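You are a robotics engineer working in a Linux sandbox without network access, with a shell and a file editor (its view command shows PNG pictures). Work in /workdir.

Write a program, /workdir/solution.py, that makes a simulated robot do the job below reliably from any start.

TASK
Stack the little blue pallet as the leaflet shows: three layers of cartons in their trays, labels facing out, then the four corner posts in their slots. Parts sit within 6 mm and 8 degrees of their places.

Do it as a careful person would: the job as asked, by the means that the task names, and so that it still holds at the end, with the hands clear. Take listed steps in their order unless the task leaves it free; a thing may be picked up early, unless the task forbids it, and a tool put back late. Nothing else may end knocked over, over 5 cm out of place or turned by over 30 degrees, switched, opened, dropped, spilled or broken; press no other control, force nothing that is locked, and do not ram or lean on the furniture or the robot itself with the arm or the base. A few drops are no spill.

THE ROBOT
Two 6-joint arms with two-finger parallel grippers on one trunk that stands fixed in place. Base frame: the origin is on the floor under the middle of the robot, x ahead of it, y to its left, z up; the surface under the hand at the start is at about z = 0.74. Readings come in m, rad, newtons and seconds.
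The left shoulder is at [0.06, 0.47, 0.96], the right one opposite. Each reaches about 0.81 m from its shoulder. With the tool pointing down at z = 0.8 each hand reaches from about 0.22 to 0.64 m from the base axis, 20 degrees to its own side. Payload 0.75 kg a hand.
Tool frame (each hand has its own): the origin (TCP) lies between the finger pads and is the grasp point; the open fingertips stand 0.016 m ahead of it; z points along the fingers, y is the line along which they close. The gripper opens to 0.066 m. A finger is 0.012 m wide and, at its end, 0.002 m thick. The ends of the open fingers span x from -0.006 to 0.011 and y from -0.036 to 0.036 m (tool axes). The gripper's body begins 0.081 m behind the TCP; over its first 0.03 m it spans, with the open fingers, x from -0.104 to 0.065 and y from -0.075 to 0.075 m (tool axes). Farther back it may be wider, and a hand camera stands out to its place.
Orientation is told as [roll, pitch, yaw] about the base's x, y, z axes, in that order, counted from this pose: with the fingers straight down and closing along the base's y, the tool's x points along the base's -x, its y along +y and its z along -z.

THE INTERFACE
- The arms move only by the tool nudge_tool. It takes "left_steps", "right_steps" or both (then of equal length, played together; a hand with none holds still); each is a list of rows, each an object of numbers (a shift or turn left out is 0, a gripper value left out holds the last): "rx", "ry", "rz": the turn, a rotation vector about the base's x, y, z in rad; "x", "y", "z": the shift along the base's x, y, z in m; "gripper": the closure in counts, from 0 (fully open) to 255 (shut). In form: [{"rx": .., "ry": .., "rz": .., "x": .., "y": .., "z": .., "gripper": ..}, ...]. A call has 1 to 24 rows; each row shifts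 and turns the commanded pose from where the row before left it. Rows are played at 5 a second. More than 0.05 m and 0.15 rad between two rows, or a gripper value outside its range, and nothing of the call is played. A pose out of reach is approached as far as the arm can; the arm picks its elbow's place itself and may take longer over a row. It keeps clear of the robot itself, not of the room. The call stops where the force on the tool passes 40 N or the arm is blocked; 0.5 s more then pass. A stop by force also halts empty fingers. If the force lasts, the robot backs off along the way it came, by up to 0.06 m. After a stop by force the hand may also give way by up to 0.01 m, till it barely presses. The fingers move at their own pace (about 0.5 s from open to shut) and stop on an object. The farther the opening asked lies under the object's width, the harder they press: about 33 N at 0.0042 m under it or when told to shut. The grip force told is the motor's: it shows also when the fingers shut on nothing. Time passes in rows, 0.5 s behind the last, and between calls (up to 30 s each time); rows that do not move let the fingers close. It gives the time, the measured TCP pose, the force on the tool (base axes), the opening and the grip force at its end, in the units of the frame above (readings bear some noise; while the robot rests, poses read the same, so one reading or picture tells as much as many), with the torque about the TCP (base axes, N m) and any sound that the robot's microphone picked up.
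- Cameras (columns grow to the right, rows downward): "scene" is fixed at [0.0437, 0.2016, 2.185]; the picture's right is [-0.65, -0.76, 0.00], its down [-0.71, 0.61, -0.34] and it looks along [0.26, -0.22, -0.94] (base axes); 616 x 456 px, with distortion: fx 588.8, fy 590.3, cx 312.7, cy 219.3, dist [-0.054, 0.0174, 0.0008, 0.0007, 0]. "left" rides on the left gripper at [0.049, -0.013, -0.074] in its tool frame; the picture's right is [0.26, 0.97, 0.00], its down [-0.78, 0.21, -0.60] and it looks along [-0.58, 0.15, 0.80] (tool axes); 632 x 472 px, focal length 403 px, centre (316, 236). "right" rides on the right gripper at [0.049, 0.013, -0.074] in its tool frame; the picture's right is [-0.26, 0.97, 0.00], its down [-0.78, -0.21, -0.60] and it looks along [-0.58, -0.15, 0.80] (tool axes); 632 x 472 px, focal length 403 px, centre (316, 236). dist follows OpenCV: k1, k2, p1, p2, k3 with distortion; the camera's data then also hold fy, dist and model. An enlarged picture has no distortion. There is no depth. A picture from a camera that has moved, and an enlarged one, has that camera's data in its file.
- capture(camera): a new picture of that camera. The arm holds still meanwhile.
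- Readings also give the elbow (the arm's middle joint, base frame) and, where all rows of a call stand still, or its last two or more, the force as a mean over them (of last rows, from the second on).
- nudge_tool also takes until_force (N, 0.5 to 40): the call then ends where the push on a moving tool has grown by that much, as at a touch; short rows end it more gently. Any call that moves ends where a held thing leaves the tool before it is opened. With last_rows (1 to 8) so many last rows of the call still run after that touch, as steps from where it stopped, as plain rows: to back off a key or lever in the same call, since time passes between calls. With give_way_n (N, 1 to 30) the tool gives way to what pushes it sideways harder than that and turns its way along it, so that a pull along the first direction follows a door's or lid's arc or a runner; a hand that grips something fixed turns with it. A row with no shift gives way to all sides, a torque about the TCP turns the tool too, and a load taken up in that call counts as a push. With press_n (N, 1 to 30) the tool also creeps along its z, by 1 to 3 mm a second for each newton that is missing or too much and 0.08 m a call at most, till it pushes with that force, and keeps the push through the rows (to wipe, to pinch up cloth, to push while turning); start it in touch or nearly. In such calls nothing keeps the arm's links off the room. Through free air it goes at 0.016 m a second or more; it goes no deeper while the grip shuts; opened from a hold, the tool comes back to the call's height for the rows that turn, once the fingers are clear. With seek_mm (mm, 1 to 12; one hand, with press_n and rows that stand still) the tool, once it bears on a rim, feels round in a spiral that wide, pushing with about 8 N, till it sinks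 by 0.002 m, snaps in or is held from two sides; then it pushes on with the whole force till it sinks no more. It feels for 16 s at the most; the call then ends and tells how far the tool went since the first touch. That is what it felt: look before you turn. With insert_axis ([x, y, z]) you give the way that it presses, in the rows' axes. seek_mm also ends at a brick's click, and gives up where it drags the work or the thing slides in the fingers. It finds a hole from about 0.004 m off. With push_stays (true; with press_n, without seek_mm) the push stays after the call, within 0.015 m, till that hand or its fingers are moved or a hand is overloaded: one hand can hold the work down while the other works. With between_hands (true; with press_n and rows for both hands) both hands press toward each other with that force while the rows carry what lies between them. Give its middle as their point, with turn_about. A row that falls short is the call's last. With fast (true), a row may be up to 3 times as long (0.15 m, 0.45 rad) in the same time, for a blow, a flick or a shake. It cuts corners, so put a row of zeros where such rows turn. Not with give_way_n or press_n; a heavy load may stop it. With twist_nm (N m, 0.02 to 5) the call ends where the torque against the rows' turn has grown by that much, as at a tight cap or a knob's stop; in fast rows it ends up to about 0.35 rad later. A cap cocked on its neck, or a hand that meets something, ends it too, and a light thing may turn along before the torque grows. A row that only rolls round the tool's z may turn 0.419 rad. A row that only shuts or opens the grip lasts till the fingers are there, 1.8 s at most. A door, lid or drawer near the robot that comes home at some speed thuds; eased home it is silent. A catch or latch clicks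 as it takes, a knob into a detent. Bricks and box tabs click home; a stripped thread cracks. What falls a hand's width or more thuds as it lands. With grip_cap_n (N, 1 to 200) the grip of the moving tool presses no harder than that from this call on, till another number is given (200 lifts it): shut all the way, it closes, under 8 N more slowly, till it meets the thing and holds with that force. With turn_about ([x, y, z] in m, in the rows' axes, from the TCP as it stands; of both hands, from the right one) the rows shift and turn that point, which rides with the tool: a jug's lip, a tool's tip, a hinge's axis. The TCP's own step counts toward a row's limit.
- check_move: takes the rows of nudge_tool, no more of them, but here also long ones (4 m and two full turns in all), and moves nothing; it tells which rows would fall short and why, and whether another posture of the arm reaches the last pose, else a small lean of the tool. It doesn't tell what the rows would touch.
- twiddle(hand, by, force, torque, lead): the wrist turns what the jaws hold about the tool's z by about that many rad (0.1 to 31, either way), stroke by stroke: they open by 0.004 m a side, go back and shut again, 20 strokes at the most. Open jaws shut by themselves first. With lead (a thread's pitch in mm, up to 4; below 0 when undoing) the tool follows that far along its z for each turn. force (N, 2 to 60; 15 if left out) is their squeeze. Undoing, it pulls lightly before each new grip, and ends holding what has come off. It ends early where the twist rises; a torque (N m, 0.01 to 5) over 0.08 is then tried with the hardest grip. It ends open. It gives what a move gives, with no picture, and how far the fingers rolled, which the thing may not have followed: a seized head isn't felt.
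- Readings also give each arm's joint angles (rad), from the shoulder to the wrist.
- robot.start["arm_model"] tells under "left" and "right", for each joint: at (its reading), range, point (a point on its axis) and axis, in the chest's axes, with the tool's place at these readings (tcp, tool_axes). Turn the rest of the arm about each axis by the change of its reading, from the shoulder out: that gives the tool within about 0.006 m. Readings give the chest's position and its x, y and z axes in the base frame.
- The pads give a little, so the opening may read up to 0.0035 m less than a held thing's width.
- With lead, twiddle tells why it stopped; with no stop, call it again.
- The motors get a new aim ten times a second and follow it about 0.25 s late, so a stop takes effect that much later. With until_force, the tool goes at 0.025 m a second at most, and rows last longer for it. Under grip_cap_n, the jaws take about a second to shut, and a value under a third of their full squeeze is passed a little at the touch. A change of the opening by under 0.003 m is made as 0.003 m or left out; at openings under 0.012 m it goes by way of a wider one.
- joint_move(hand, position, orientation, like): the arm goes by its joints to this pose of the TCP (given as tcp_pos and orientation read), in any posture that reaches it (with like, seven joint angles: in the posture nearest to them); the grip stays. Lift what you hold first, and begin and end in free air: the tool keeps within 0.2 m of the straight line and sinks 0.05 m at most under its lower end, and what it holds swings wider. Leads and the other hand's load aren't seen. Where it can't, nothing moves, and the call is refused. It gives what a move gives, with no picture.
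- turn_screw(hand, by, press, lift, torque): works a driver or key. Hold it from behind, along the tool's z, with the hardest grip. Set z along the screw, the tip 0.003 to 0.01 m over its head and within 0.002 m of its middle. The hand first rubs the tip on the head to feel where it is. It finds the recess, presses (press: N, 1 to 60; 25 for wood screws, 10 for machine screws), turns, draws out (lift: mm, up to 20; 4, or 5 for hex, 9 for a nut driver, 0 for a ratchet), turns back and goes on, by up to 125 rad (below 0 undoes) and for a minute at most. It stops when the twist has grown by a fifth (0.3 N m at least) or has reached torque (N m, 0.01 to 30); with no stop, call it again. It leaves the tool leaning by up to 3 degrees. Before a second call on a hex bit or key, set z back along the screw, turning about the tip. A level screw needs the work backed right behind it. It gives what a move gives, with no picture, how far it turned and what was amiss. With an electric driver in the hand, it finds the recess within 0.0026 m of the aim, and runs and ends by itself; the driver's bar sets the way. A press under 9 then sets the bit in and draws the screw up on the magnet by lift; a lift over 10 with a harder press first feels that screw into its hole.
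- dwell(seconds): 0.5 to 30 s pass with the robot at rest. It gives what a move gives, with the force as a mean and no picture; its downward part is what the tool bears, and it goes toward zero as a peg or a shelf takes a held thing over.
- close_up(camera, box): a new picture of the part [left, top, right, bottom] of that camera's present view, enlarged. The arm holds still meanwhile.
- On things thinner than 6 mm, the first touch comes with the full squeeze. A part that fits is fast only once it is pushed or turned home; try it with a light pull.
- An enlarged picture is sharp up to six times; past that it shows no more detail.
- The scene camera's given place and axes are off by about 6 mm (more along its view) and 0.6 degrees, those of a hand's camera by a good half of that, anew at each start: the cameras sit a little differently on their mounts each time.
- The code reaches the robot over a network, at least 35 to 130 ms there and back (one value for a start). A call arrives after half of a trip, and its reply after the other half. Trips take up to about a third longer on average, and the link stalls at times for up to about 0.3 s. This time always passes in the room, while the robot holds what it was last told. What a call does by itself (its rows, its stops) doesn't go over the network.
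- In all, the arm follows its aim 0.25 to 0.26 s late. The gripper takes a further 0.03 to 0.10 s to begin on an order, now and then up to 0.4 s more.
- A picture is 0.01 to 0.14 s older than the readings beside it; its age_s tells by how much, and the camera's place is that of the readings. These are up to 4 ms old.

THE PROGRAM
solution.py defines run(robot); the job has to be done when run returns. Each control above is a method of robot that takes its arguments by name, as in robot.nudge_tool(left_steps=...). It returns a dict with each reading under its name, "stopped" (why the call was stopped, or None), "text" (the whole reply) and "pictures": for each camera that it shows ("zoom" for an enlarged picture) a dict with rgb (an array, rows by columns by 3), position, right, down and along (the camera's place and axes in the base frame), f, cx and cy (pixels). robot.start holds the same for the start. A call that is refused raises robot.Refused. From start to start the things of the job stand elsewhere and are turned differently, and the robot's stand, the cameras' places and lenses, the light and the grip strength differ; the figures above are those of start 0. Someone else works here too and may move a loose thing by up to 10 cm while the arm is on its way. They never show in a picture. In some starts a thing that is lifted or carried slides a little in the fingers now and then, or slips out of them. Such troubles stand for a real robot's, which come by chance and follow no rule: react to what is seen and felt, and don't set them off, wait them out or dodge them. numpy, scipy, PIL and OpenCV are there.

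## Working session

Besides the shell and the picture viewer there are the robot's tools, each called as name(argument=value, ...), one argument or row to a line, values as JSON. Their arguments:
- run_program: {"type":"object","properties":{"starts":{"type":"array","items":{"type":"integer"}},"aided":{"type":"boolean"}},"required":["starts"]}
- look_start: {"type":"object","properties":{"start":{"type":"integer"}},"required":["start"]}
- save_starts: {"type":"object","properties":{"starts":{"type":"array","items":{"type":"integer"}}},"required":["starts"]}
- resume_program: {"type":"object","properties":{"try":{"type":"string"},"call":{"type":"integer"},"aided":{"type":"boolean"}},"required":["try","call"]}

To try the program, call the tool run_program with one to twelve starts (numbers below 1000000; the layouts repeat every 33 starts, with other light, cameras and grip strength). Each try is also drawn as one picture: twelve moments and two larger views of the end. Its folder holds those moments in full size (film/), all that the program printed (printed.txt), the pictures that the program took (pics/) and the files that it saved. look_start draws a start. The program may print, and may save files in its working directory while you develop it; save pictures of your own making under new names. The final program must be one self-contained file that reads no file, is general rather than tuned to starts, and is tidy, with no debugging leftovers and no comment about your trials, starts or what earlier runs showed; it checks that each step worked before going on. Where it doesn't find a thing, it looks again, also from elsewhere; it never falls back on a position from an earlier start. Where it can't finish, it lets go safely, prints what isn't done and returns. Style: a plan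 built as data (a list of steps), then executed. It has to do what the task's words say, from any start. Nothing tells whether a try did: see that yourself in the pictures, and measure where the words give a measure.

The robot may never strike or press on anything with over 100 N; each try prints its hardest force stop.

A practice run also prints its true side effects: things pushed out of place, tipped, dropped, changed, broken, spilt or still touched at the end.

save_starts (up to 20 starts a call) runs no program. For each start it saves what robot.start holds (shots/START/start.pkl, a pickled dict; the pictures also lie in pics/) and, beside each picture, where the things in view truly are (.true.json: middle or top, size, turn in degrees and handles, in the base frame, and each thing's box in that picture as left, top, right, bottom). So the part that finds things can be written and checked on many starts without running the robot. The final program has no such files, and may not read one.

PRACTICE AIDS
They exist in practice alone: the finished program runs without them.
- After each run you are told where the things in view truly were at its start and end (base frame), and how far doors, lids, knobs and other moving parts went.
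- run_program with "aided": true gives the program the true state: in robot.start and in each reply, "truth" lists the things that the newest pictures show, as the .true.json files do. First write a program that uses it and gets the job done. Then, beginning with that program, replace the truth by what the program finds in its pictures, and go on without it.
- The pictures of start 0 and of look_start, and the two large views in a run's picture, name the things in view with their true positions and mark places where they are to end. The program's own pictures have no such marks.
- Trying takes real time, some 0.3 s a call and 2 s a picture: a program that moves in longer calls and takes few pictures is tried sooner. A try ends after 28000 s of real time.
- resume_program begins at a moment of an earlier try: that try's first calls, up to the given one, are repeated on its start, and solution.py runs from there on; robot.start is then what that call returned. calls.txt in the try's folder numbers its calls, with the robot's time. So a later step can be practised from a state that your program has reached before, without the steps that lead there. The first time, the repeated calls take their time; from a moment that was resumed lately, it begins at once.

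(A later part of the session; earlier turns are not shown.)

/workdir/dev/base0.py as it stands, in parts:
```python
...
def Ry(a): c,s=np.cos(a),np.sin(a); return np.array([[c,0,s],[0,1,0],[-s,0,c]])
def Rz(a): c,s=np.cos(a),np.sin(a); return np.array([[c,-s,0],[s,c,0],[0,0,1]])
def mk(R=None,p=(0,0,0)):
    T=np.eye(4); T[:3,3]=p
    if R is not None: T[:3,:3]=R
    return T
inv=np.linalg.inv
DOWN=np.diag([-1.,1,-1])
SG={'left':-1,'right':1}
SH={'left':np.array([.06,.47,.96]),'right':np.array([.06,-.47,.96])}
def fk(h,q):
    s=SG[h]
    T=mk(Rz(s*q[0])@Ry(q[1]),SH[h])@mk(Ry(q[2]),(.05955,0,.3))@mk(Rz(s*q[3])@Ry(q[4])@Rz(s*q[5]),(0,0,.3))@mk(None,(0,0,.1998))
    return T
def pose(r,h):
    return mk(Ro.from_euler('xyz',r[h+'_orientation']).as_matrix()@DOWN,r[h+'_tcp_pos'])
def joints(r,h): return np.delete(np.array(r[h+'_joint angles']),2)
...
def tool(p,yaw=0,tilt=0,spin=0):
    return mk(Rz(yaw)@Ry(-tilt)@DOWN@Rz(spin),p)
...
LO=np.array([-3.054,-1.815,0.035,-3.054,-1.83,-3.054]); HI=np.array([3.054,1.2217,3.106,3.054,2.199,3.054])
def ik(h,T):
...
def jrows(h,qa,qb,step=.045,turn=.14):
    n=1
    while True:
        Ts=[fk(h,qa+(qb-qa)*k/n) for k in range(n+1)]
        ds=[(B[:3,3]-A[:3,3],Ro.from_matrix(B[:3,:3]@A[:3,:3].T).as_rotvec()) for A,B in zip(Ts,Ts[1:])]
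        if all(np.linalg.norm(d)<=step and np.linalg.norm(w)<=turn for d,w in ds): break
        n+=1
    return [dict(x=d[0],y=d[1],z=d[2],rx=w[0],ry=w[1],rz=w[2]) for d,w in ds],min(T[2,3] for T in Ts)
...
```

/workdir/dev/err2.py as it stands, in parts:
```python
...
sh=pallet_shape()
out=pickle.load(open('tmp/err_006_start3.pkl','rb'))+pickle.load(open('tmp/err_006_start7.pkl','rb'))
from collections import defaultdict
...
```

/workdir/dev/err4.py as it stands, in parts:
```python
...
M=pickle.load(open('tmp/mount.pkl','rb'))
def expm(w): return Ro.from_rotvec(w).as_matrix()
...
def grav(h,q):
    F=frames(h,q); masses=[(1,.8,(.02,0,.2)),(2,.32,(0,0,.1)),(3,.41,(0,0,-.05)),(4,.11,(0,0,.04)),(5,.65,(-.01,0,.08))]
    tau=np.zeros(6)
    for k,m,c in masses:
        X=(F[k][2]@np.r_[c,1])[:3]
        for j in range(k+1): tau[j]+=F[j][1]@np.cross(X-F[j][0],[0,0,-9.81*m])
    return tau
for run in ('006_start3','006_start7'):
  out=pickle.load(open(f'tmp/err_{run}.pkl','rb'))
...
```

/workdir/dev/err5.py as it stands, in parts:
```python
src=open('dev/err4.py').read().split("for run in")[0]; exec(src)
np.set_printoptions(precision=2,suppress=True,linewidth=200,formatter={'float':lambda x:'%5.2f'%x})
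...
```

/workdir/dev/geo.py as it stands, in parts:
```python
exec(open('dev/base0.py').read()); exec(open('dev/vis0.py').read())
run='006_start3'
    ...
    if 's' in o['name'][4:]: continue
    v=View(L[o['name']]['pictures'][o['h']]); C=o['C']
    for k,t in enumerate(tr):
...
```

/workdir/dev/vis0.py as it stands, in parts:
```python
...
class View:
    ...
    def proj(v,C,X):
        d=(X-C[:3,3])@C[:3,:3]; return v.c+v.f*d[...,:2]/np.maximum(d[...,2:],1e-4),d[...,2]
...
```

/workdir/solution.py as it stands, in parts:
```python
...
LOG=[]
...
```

View /workdir/tmp/a.png

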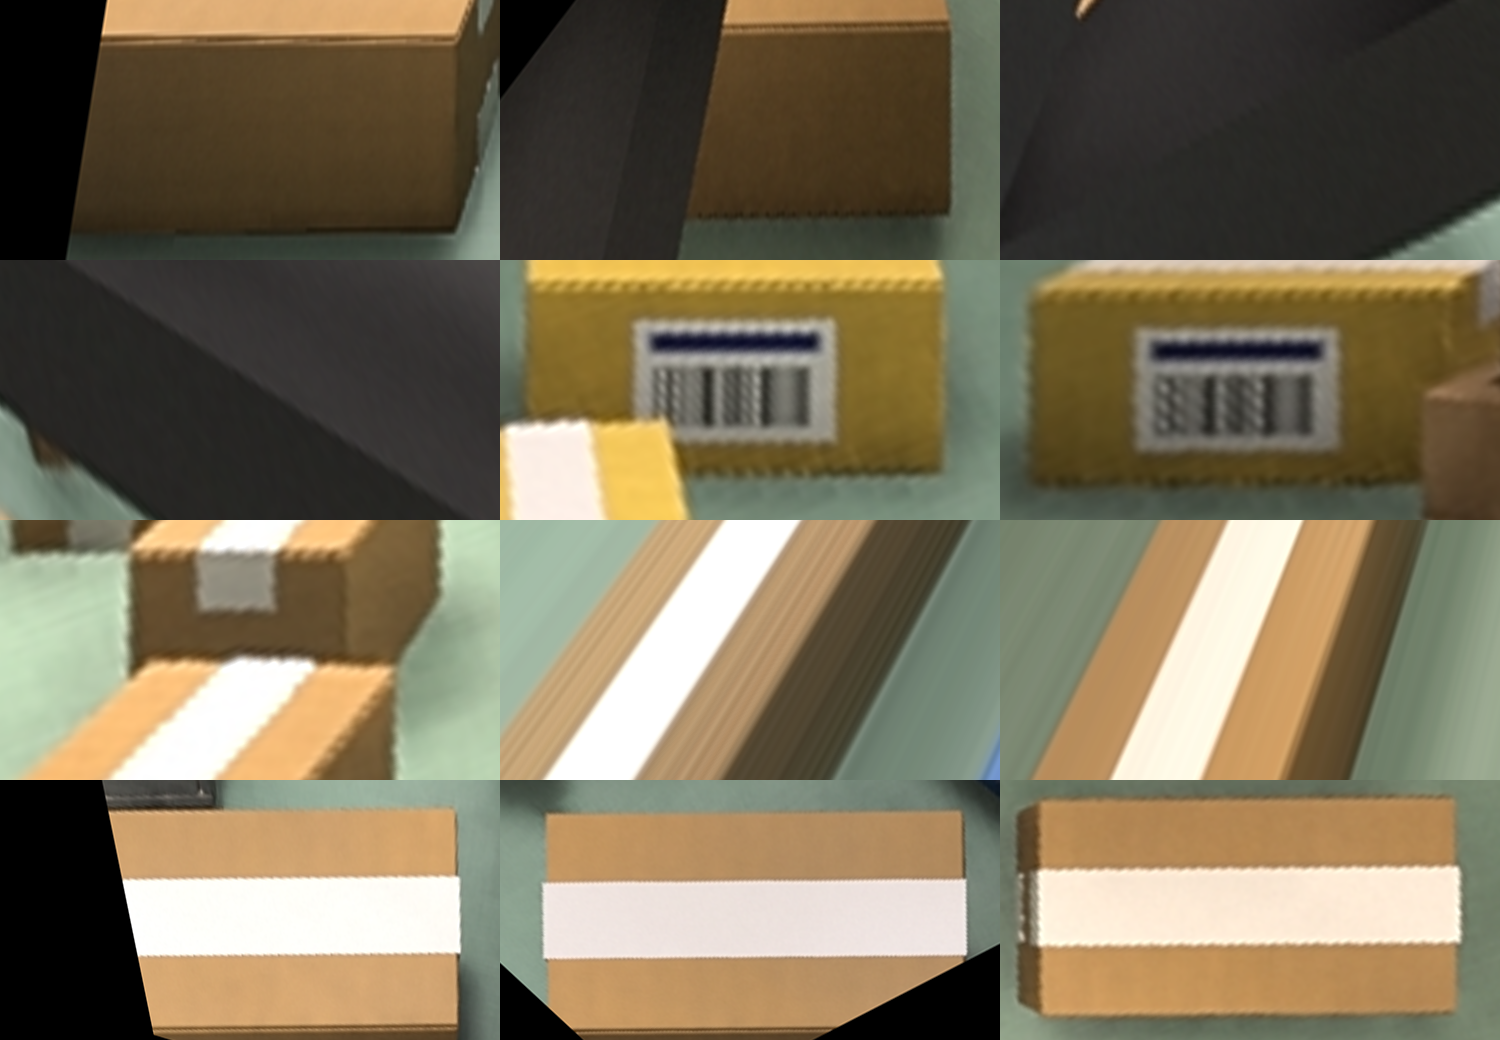

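```bash
cd /workdir; export OMP_NUM_THREADS=1 OPENBLAS_NUM_THREADS=1; cat > dev/geo2.py <<'E'
src=open('dev/err4.py').read().split("for run in")[0]; exec(src); exec(open('dev/vis0.py').read())
LO[:]=-9;HI[:]=9
out=pickle.load(open(f'tmp/err_006_start7.pkl','rb')); X={}
for h in SG:
    O=[o for o in out if o['h']==h]
    for o in O: o['q']=ik(h,o['V']@inv(M[h]))
    def res(x):
        r=[]
        for o in O:
            C=fk(h,o['q']+x[:6])@M[h]@mk(expm(x[9:12]),x[6:9]); P=o['P']@mk(Rz(x[14]),(x[12],x[13],0))
            E=(inv(P)@C)@inv(inv(o['P'])@o['C']); r.append(np.r_[E[:3,3]*1000/.5,np.degrees(Ro.from_matrix(E[:3,:3]).as_rotvec())/.2])
        return np.array(r)
    sd=np.r_[[.05]*6,[.004]*3,[.008]*3,.0005,.0005,.006]
    X[h]=least_squares(lambda x:np.r_[res(x).ravel(),x/sd],np.zeros(15),x_scale=sd,loss='soft_l1').x
L=dict(pickle.load(open('runs/008_start7/log.pkl','rb')))
def rect(name,plane,off,ra,rb,res):
    r=L[name]; v=View(list(r['pictures'].values())[0]); x=X['left']
    C=fk('left',joints(r['read'],'left')+x[:6])@M['left']@mk(expm(x[9:12]),x[6:9]); T=fk('right',joints(r['read'],'right')+X['right'][:6])
    a,b=np.meshgrid(np.arange(*ra,res),np.arange(*rb,res)); P=np.stack([a,0*a+off,b] if plane=='y' else [0*a+off,a,b],-1)*1e-3
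    uv=v.proj(C,P@T[:3,:3].T+T[:3,3])[0].astype('f'); im=cv2.remap(v.rgb,uv[...,0],uv[...,1],cv2.INTER_CUBIC); im=(255*(im/255.)**.6).astype(np.uint8)
    st=10 if res<.3 else 20
    for g in range(-300,300,st):
        c=(255,0,0) if g==0 else (0,200,255)
        if ra[0]<=g<ra[1]: i=int((g-ra[0])/res); im[::4,i]=c; cv2.putText(im,str(g),(i,12),0,.35,(255,0,0),1)
        if rb[0]<=g<rb[1]: i=int((g-rb[0])/res); im[i,::4]=c; cv2.putText(im,str(g),(0,i),0,.35,(255,0,0),1)
    return im
a=np.hstack([rect('z0255','y',2,(-45,45),(-80,25),.2),rect('z1255','x',0,(-40,40),(-80,25),.2),rect('z10','x',0,(-65,65),(-80,25),.2)])
b=np.hstack([rect('g0255','y',0,(-140,160),(-260,25),.4),rect('g10','x',0,(-150,150),(-260,25),.4)])
cv2.imwrite('tmp/a.png',np.vstack([a,b])[:,:,::-1])
E
python3 dev/geo2.py
```

```text
(no output)
```

View /workdir/tmp/a.png

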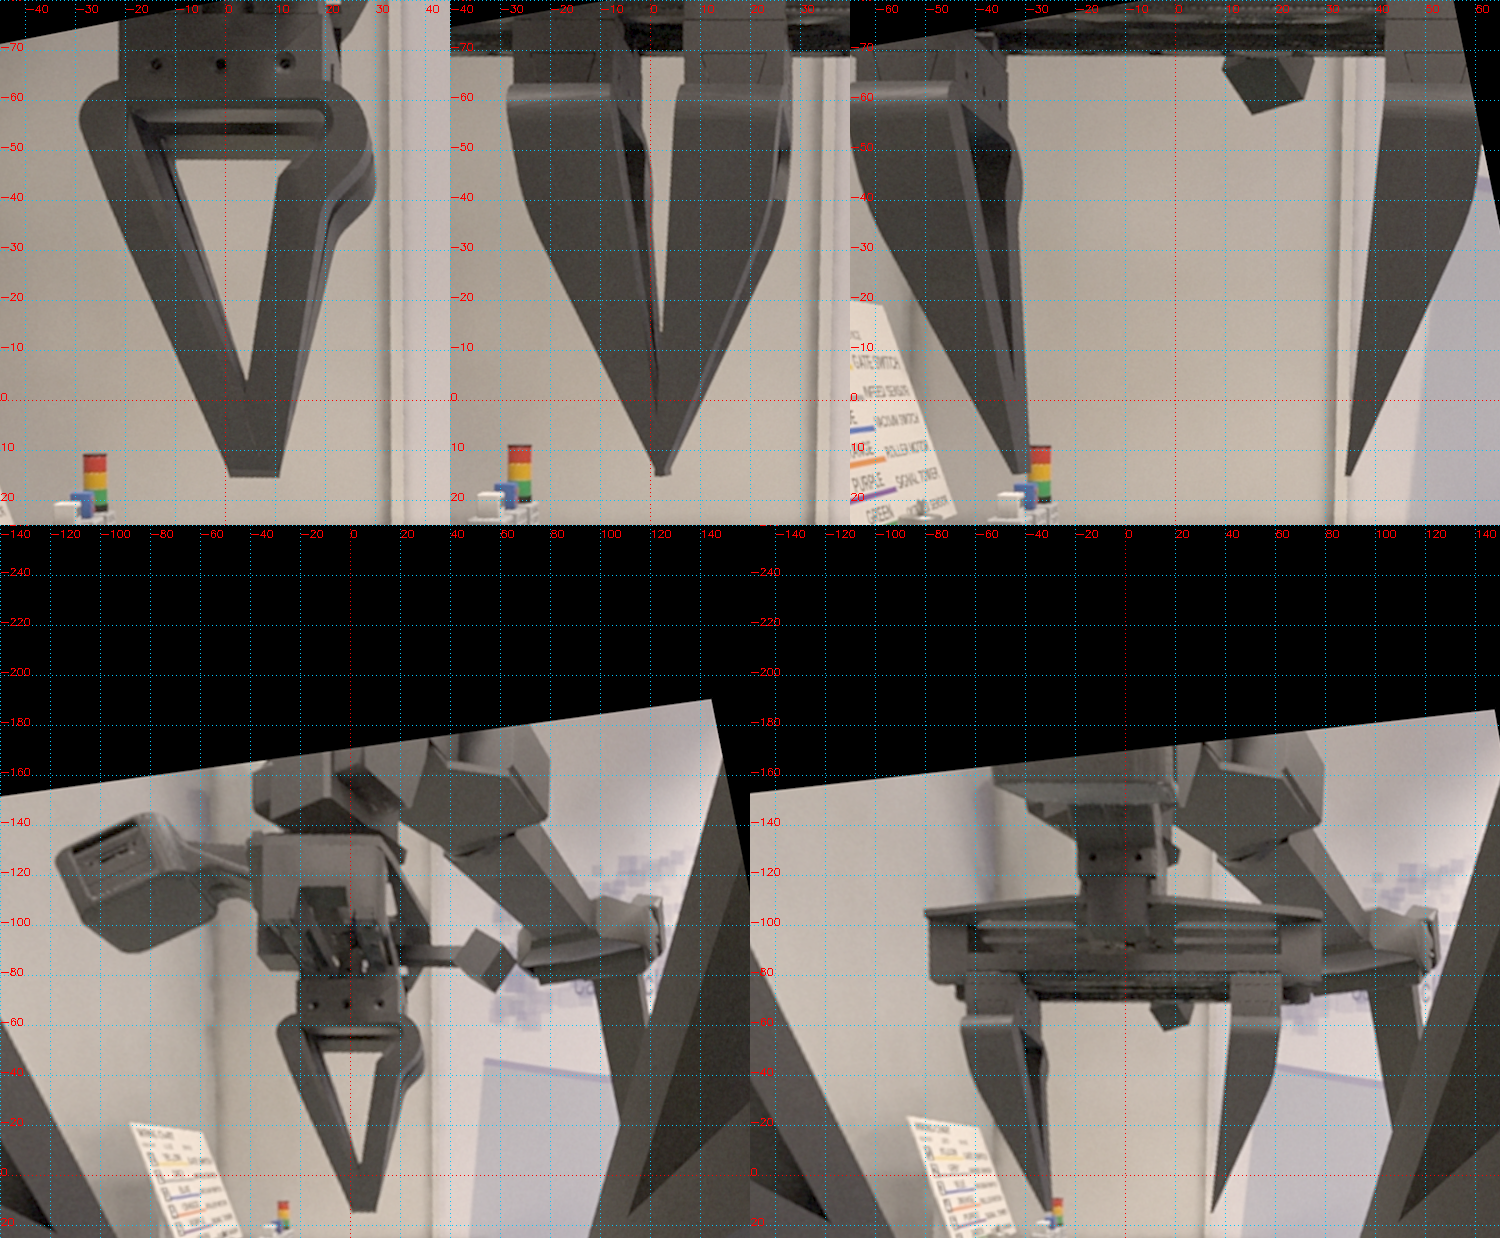

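```bash
cd /workdir
cat > dev/e5.py <<'E'
def frames(h,q):
    s=SG[h]; T=mk(None,SH[h]); out=[]
    for i,(ax,off) in enumerate([(2,(0,0,0)),(1,(0,0,0)),(1,(.05955,0,.3)),(2,(0,0,.3)),(1,(0,0,0)),(2,(0,0,0))]):
        T=T@mk(Rz(s*q[i]) if ax==2 else Ry(q[i]),off); out.append((T[:3,3].copy(),T[:3,ax]*(s if ax==2 else 1),T))
    return out
def run(robot):
    rng=np.random.default_rng(2); LOG=[]
    cmd={}
    for h in SG:
        T=tool([.3,-.45*SG[h],1.1]); cmd[h]=ik(h,T)
        r=robot.joint_move(hand=h,position=list(T[:3,3]),orientation=list(Ro.from_matrix(T[:3,:3]@DOWN).as_euler('xyz')),like=list(np.insert(cmd[h],2,0)))
    def play(h,qs):
        Ts=[fk(h,q) for q in [cmd[h]]+qs]
        ds=[(B[:3,3]-A[:3,3],Ro.from_matrix(B[:3,:3]@A[:3,:3].T).as_rotvec()) for A,B in zip(Ts,Ts[1:])]
        rows=[dict(x=d[0],y=d[1],z=d[2],rx=w[0],ry=w[1],rz=w[2]) for d,w in ds]
        for i in range(0,len(rows),24): r=robot.nudge_tool(**{h+'_steps':rows[i:i+24]})
        cmd[h]=qs[-1]; return r
    for h in SG:
        q=ik(h,pose(r,h)); n=0
        while n<14:
            a=rng.uniform(-.3,.9)*SG[h]; d=rng.uniform(.28,.68)
            T=tool([SH[h][0]+d*np.cos(a),SH[h][1]+d*np.sin(a),rng.uniform(.96,1.05)],a+rng.uniform(-1,1),rng.uniform(0,.6),rng.choice([0,0,2.5,-2.5,1.5,-1.5]))
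            g=ik(h,T)
            if g is None or np.abs(g-q).max()>2.2 or jrows(h,q,g)[1]<.955: continue
            n+=1
            for k in range(5):
                if k: g=q+rng.choice([-1,1],6)*(rng.uniform(.035,.05,6) if k<2 else rng.uniform(.002,.012,6))
                if k==0: lag={1:np.zeros(6),-1:np.zeros(6)}
                s=np.sign(g-q); add=np.where(s>0,lag[1],lag[-1])
                m=len(jrows(h,cmd[h],g+add,.04,.12)[0]); c0=cmd[h].copy()
                if k==1: g=q-s0*np.abs(g-q); s=-s0; add=0*g
                qs=[c0+(g+add-c0)*(i+1)/m for i in range(m)]
                qs=qs+[qs[-1]]
                if k>=1:
                    relax=g+(lag[1]+lag[-1])/2 if k>1 else qs[-1]
                    qs=qs+[relax]
                r=play(h,qs); q1=ik(h,pose(r,h))
                if q1 is None: q1=joints(r,h)
                r2=robot.dwell(seconds=.5) if k in(0,4) else r
                LOG.append(dict(h=h,k=k,q0=q,g=g,peak=g+add,q1=q1,j=joints(r,h),T=pose(r,h),T2=pose(r2,h),m=m))
                if k==0: s0=s
                for j in range(6):
                    if (q1[j]-q[j])*s[j]>.001: lag[int(s[j])][j]=(g+add-q1)[j]
                q=q1
            if n%4==0:
                p=robot.capture(camera=h)['pictures'][h]; C=mk(np.array([p['right'],p['down'],p['along']]).T,p['position']); print(h,(inv(pose(r2,h))@C)[:3,3],(inv(fk(h,joints(r2,h)))@C)[:3,3])
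        r=robot.joint_move(hand=h,position=[.3,-.5*SG[h],1.1],orientation=[0,0,0])
    pickle.dump(LOG,open('log.pkl','wb'))
E
cat dev/base0.py dev/e5.py > solution.py
```

```text
(no output)
```

run_program(
  starts=[7,12],
  aided=true,
)

```text
start 7: the simulator could not run this start; take another

start 12: the simulator could not run this start; take another
```

```bash
cd /workdir; cat > dev/fr.py <<'E'
src=open('dev/err4.py').read().split("for run in")[0]; exec(src)
import glob
np.set_printoptions(precision=2,suppress=True,linewidth=200,formatter={'float':lambda x:'%5.2f'%x})
for f in sorted(glob.glob('runs/009*/log.pkl')):
  L=pickle.load(open(f,'rb'))
  for h in SG:
    O=[o for o in L if o['h']==h]; print(f,h)
    tau=np.array([grav(h,o['q1']) for o in O]); s=np.array([np.sign(o['g']-o['q0']) for o in O]); lag=np.degrees([o['peak']-o['q1'] for o in O]); mv=np.degrees([o['q1']-o['q0'] for o in O])*s; k=np.array([o['k'] for o in O])
    for j in range(6):
        ok=(mv[:,j]>.1); A=np.c_[0*s[:,j]+1,tau[:,j],s[:,j],s[:,j]*abs(tau[:,j])][ok]; x=np.linalg.solve(A.T@A+.01*np.eye(4),A.T@lag[ok,j]); e=lag[ok,j]-A@x
        print('  j',j,ok.sum(),'tau %.2f..%.2f'%(tau[:,j].min(),tau[:,j].max()),x,'rms big %.2f mid %.2f small %.2f'%tuple(np.sqrt(np.mean(e[m]**2)) for m in(k[ok]==0,k[ok]==1,k[ok]>1)),'mean',np.array([np.mean((e*s[ok,j])[m]) for m in(k[ok]==0,k[ok]==1,k[ok]>1)]))
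    print('  small err mm',np.array([np.linalg.norm(o['T'][:3,3]-fk(h,o['g'])[:3,3])*1000 for o in O if o['k']==4]))
    for kk in (0,4): print('  creep',kk,np.array([np.linalg.norm(o['T'][:3,3]-o['T2'][:3,3])*1000 for o in O if o['k']==kk]))
E
python3 dev/fr.py
```

```text
(no output)
```

```bash
cd /workdir; ls; ls runs; ls runs/009* 2>/dev/null | head -30; cat dev/base0.py; cat dev/e5.py
```

```text
dev
pics
runs
shots
solution.py
start0
tmp
002_start1
004_start1
005_start1
006_start3
006_start7
007_start7
008_start7
009_start12
009_start7
runs/009_start12:
pics
printed.txt
solution.py

runs/009_start7:
pics
printed.txt
solution.py
import numpy as np, cv2, time, pickle
from scipy.spatial.transform import Rotation as Ro
np.set_printoptions(precision=4,suppress=True,linewidth=200)
def Rx(a): c,s=np.cos(a),np.sin(a); return np.array([[1,0,0],[0,c,-s],[0,s,c]])
def Ry(a): c,s=np.cos(a),np.sin(a); return np.array([[c,0,s],[0,1,0],[-s,0,c]])
def Rz(a): c,s=np.cos(a),np.sin(a); return np.array([[c,-s,0],[s,c,0],[0,0,1]])
def mk(R=None,p=(0,0,0)):
    T=np.eye(4); T[:3,3]=p
    if R is not None: T[:3,:3]=R
    return T
inv=np.linalg.inv
DOWN=np.diag([-1.,1,-1])
SG={'left':-1,'right':1}
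SH={'left':np.array([.06,.47,.96]),'right':np.array([.06,-.47,.96])}
def fk(h,q):
    s=SG[h]
    T=mk(Rz(s*q[0])@Ry(q[1]),SH[h])@mk(Ry(q[2]),(.05955,0,.3))@mk(Rz(s*q[3])@Ry(q[4])@Rz(s*q[5]),(0,0,.3))@mk(None,(0,0,.1998))
    return T
def pose(r,h):
    return mk(Ro.from_euler('xyz',r[h+'_orientation']).as_matrix()@DOWN,r[h+'_tcp_pos'])
def joints(r,h): return np.delete(np.array(r[h+'_joint angles']),2)
def rows_to(A,B,step=0.04,turn=0.13):
    d=B[:3,3]-A[:3,3]; w=Ro.from_matrix(B[:3,:3]@A[:3,:3].T).as_rotvec()
    n=int(max(1,np.ceil(np.linalg.norm(d)/step),np.ceil(np.linalg.norm(w)/turn)))
    return [dict(x=d[0]/n,y=d[1]/n,z=d[2]/n,rx=w[0]/n,ry=w[1]/n,rz=w[2]/n) for _ in range(n)]
def tool(p,yaw=0,tilt=0,spin=0):
    return mk(Rz(yaw)@Ry(-tilt)@DOWN@Rz(spin),p)
def save(name,p): cv2.imwrite(name+'.png',p['rgb'][:,:,::-1])
L1=np.hypot(.05955,.3); A1=np.arctan2(.05955,.3); L2=.3
LO=np.array([-3.054,-1.815,0.035,-3.054,-1.83,-3.054]); HI=np.array([3.054,1.2217,3.106,3.054,2.199,3.054])
def ik(h,T):
    s=SG[h]; w=T[:3,3]-.1998*T[:3,2]-SH[h]; r=np.hypot(w[0],w[1]); d=np.hypot(r,w[2])
    if d>L1+L2-.004: return None
    e=np.arccos((d*d-L1*L1-L2*L2)/(2*L1*L2))
    q1=np.arctan2(r,w[2])-np.arctan2(L2*np.sin(e),L1+L2*np.cos(e))-A1
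    q0=np.arctan2(w[1],w[0]); q2=e+A1
    M=(Rz(q0)@Ry(q1+q2)).T@T[:3,:3]
    q=np.array([s*q0,q1,q2,s*np.arctan2(M[1,2],M[0,2]),np.arccos(np.clip(M[2,2],-1,1)),s*np.arctan2(M[2,1],-M[2,0])])
    return q if np.all(q>LO+.02) and np.all(q<HI-.02) else None
def jrows(h,qa,qb,step=.045,turn=.14):
    n=1
    while True:
        Ts=[fk(h,qa+(qb-qa)*k/n) for k in range(n+1)]
        ds=[(B[:3,3]-A[:3,3],Ro.from_matrix(B[:3,:3]@A[:3,:3].T).as_rotvec()) for A,B in zip(Ts,Ts[1:])]
        if all(np.linalg.norm(d)<=step and np.linalg.norm(w)<=turn for d,w in ds): break
        n+=1
    return [dict(x=d[0],y=d[1],z=d[2],rx=w[0],ry=w[1],rz=w[2]) for d,w in ds],min(T[2,3] for T in Ts)
CAM={h:mk(np.array([[.26*-SG[h],.97,0],[-.78,.21*-SG[h],-.6],[-.58,.15*-SG[h],.8]]).T,(.049,.013*SG[h],-.074)) for h in SG}
def frames(h,q):
    s=SG[h]; T=mk(None,SH[h]); out=[]
    for i,(ax,off) in enumerate([(2,(0,0,0)),(1,(0,0,0)),(1,(.05955,0,.3)),(2,(0,0,.3)),(1,(0,0,0)),(2,(0,0,0))]):
        T=T@mk(Rz(s*q[i]) if ax==2 else Ry(q[i]),off); out.append((T[:3,3].copy(),T[:3,ax]*(s if ax==2 else 1),T))
    return out
def run(robot):
    rng=np.random.default_rng(2); LOG=[]
    cmd={}
    for h in SG:
        T=tool([.3,-.45*SG[h],1.1]); cmd[h]=ik(h,T)
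        r=robot.joint_move(hand=h,position=list(T[:3,3]),orientation=list(Ro.from_matrix(T[:3,:3]@DOWN).as_euler('xyz')),like=list(np.insert(cmd[h],2,0)))
    def play(h,qs):
        Ts=[fk(h,q) for q in [cmd[h]]+qs]
        ds=[(B[:3,3]-A[:3,3],Ro.from_matrix(B[:3,:3]@A[:3,:3].T).as_rotvec()) for A,B in zip(Ts,Ts[1:])]
        rows=[dict(x=d[0],y=d[1],z=d[2],rx=w[0],ry=w[1],rz=w[2]) for d,w in ds]
        for i in range(0,len(rows),24): r=robot.nudge_tool(**{h+'_steps':rows[i:i+24]})
        cmd[h]=qs[-1]; return r
    for h in SG:
        q=ik(h,pose(r,h)); n=0
        while n<14:
            a=rng.uniform(-.3,.9)*SG[h]; d=rng.uniform(.28,.68)
            T=tool([SH[h][0]+d*np.cos(a),SH[h][1]+d*np.sin(a),rng.uniform(.96,1.05)],a+rng.uniform(-1,1),rng.uniform(0,.6),rng.choice([0,0,2.5,-2.5,1.5,-1.5]))
            g=ik(h,T)
            if g is None or np.abs(g-q).max()>2.2 or jrows(h,q,g)[1]<.955: continue
            n+=1
            for k in range(5):
                if k: g=q+rng.choice([-1,1],6)*(rng.uniform(.035,.05,6) if k<2 else rng.uniform(.002,.012,6))
                if k==0: lag={1:np.zeros(6),-1:np.zeros(6)}
                s=np.sign(g-q); add=np.where(s>0,lag[1],lag[-1])
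                m=len(jrows(h,cmd[h],g+add,.04,.12)[0]); c0=cmd[h].copy()
                if k==1: g=q-s0*np.abs(g-q); s=-s0; add=0*g
                qs=[c0+(g+add-c0)*(i+1)/m for i in range(m)]
                qs=qs+[qs[-1]]
                if k>=1:
                    relax=g+(lag[1]+lag[-1])/2 if k>1 else qs[-1]
                    qs=qs+[relax]
                r=play(h,qs); q1=ik(h,pose(r,h))
                if q1 is None: q1=joints(r,h)
                r2=robot.dwell(seconds=.5) if k in(0,4) else r
                LOG.append(dict(h=h,k=k,q0=q,g=g,peak=g+add,q1=q1,j=joints(r,h),T=pose(r,h),T2=pose(r2,h),m=m))
                if k==0: s0=s
                for j in range(6):
                    if (q1[j]-q[j])*s[j]>.001: lag[int(s[j])][j]=(g+add-q1)[j]
                q=q1
            if n%4==0:
                p=robot.capture(camera=h)['pictures'][h]; C=mk(np.array([p['right'],p['down'],p['along']]).T,p['position']); print(h,(inv(pose(r2,h))@C)[:3,3],(inv(fk(h,joints(r2,h)))@C)[:3,3])
        r=robot.joint_move(hand=h,position=[.3,-.5*SG[h],1.1],orientation=[0,0,0])
    pickle.dump(LOG,open('log.pkl','wb'))
```

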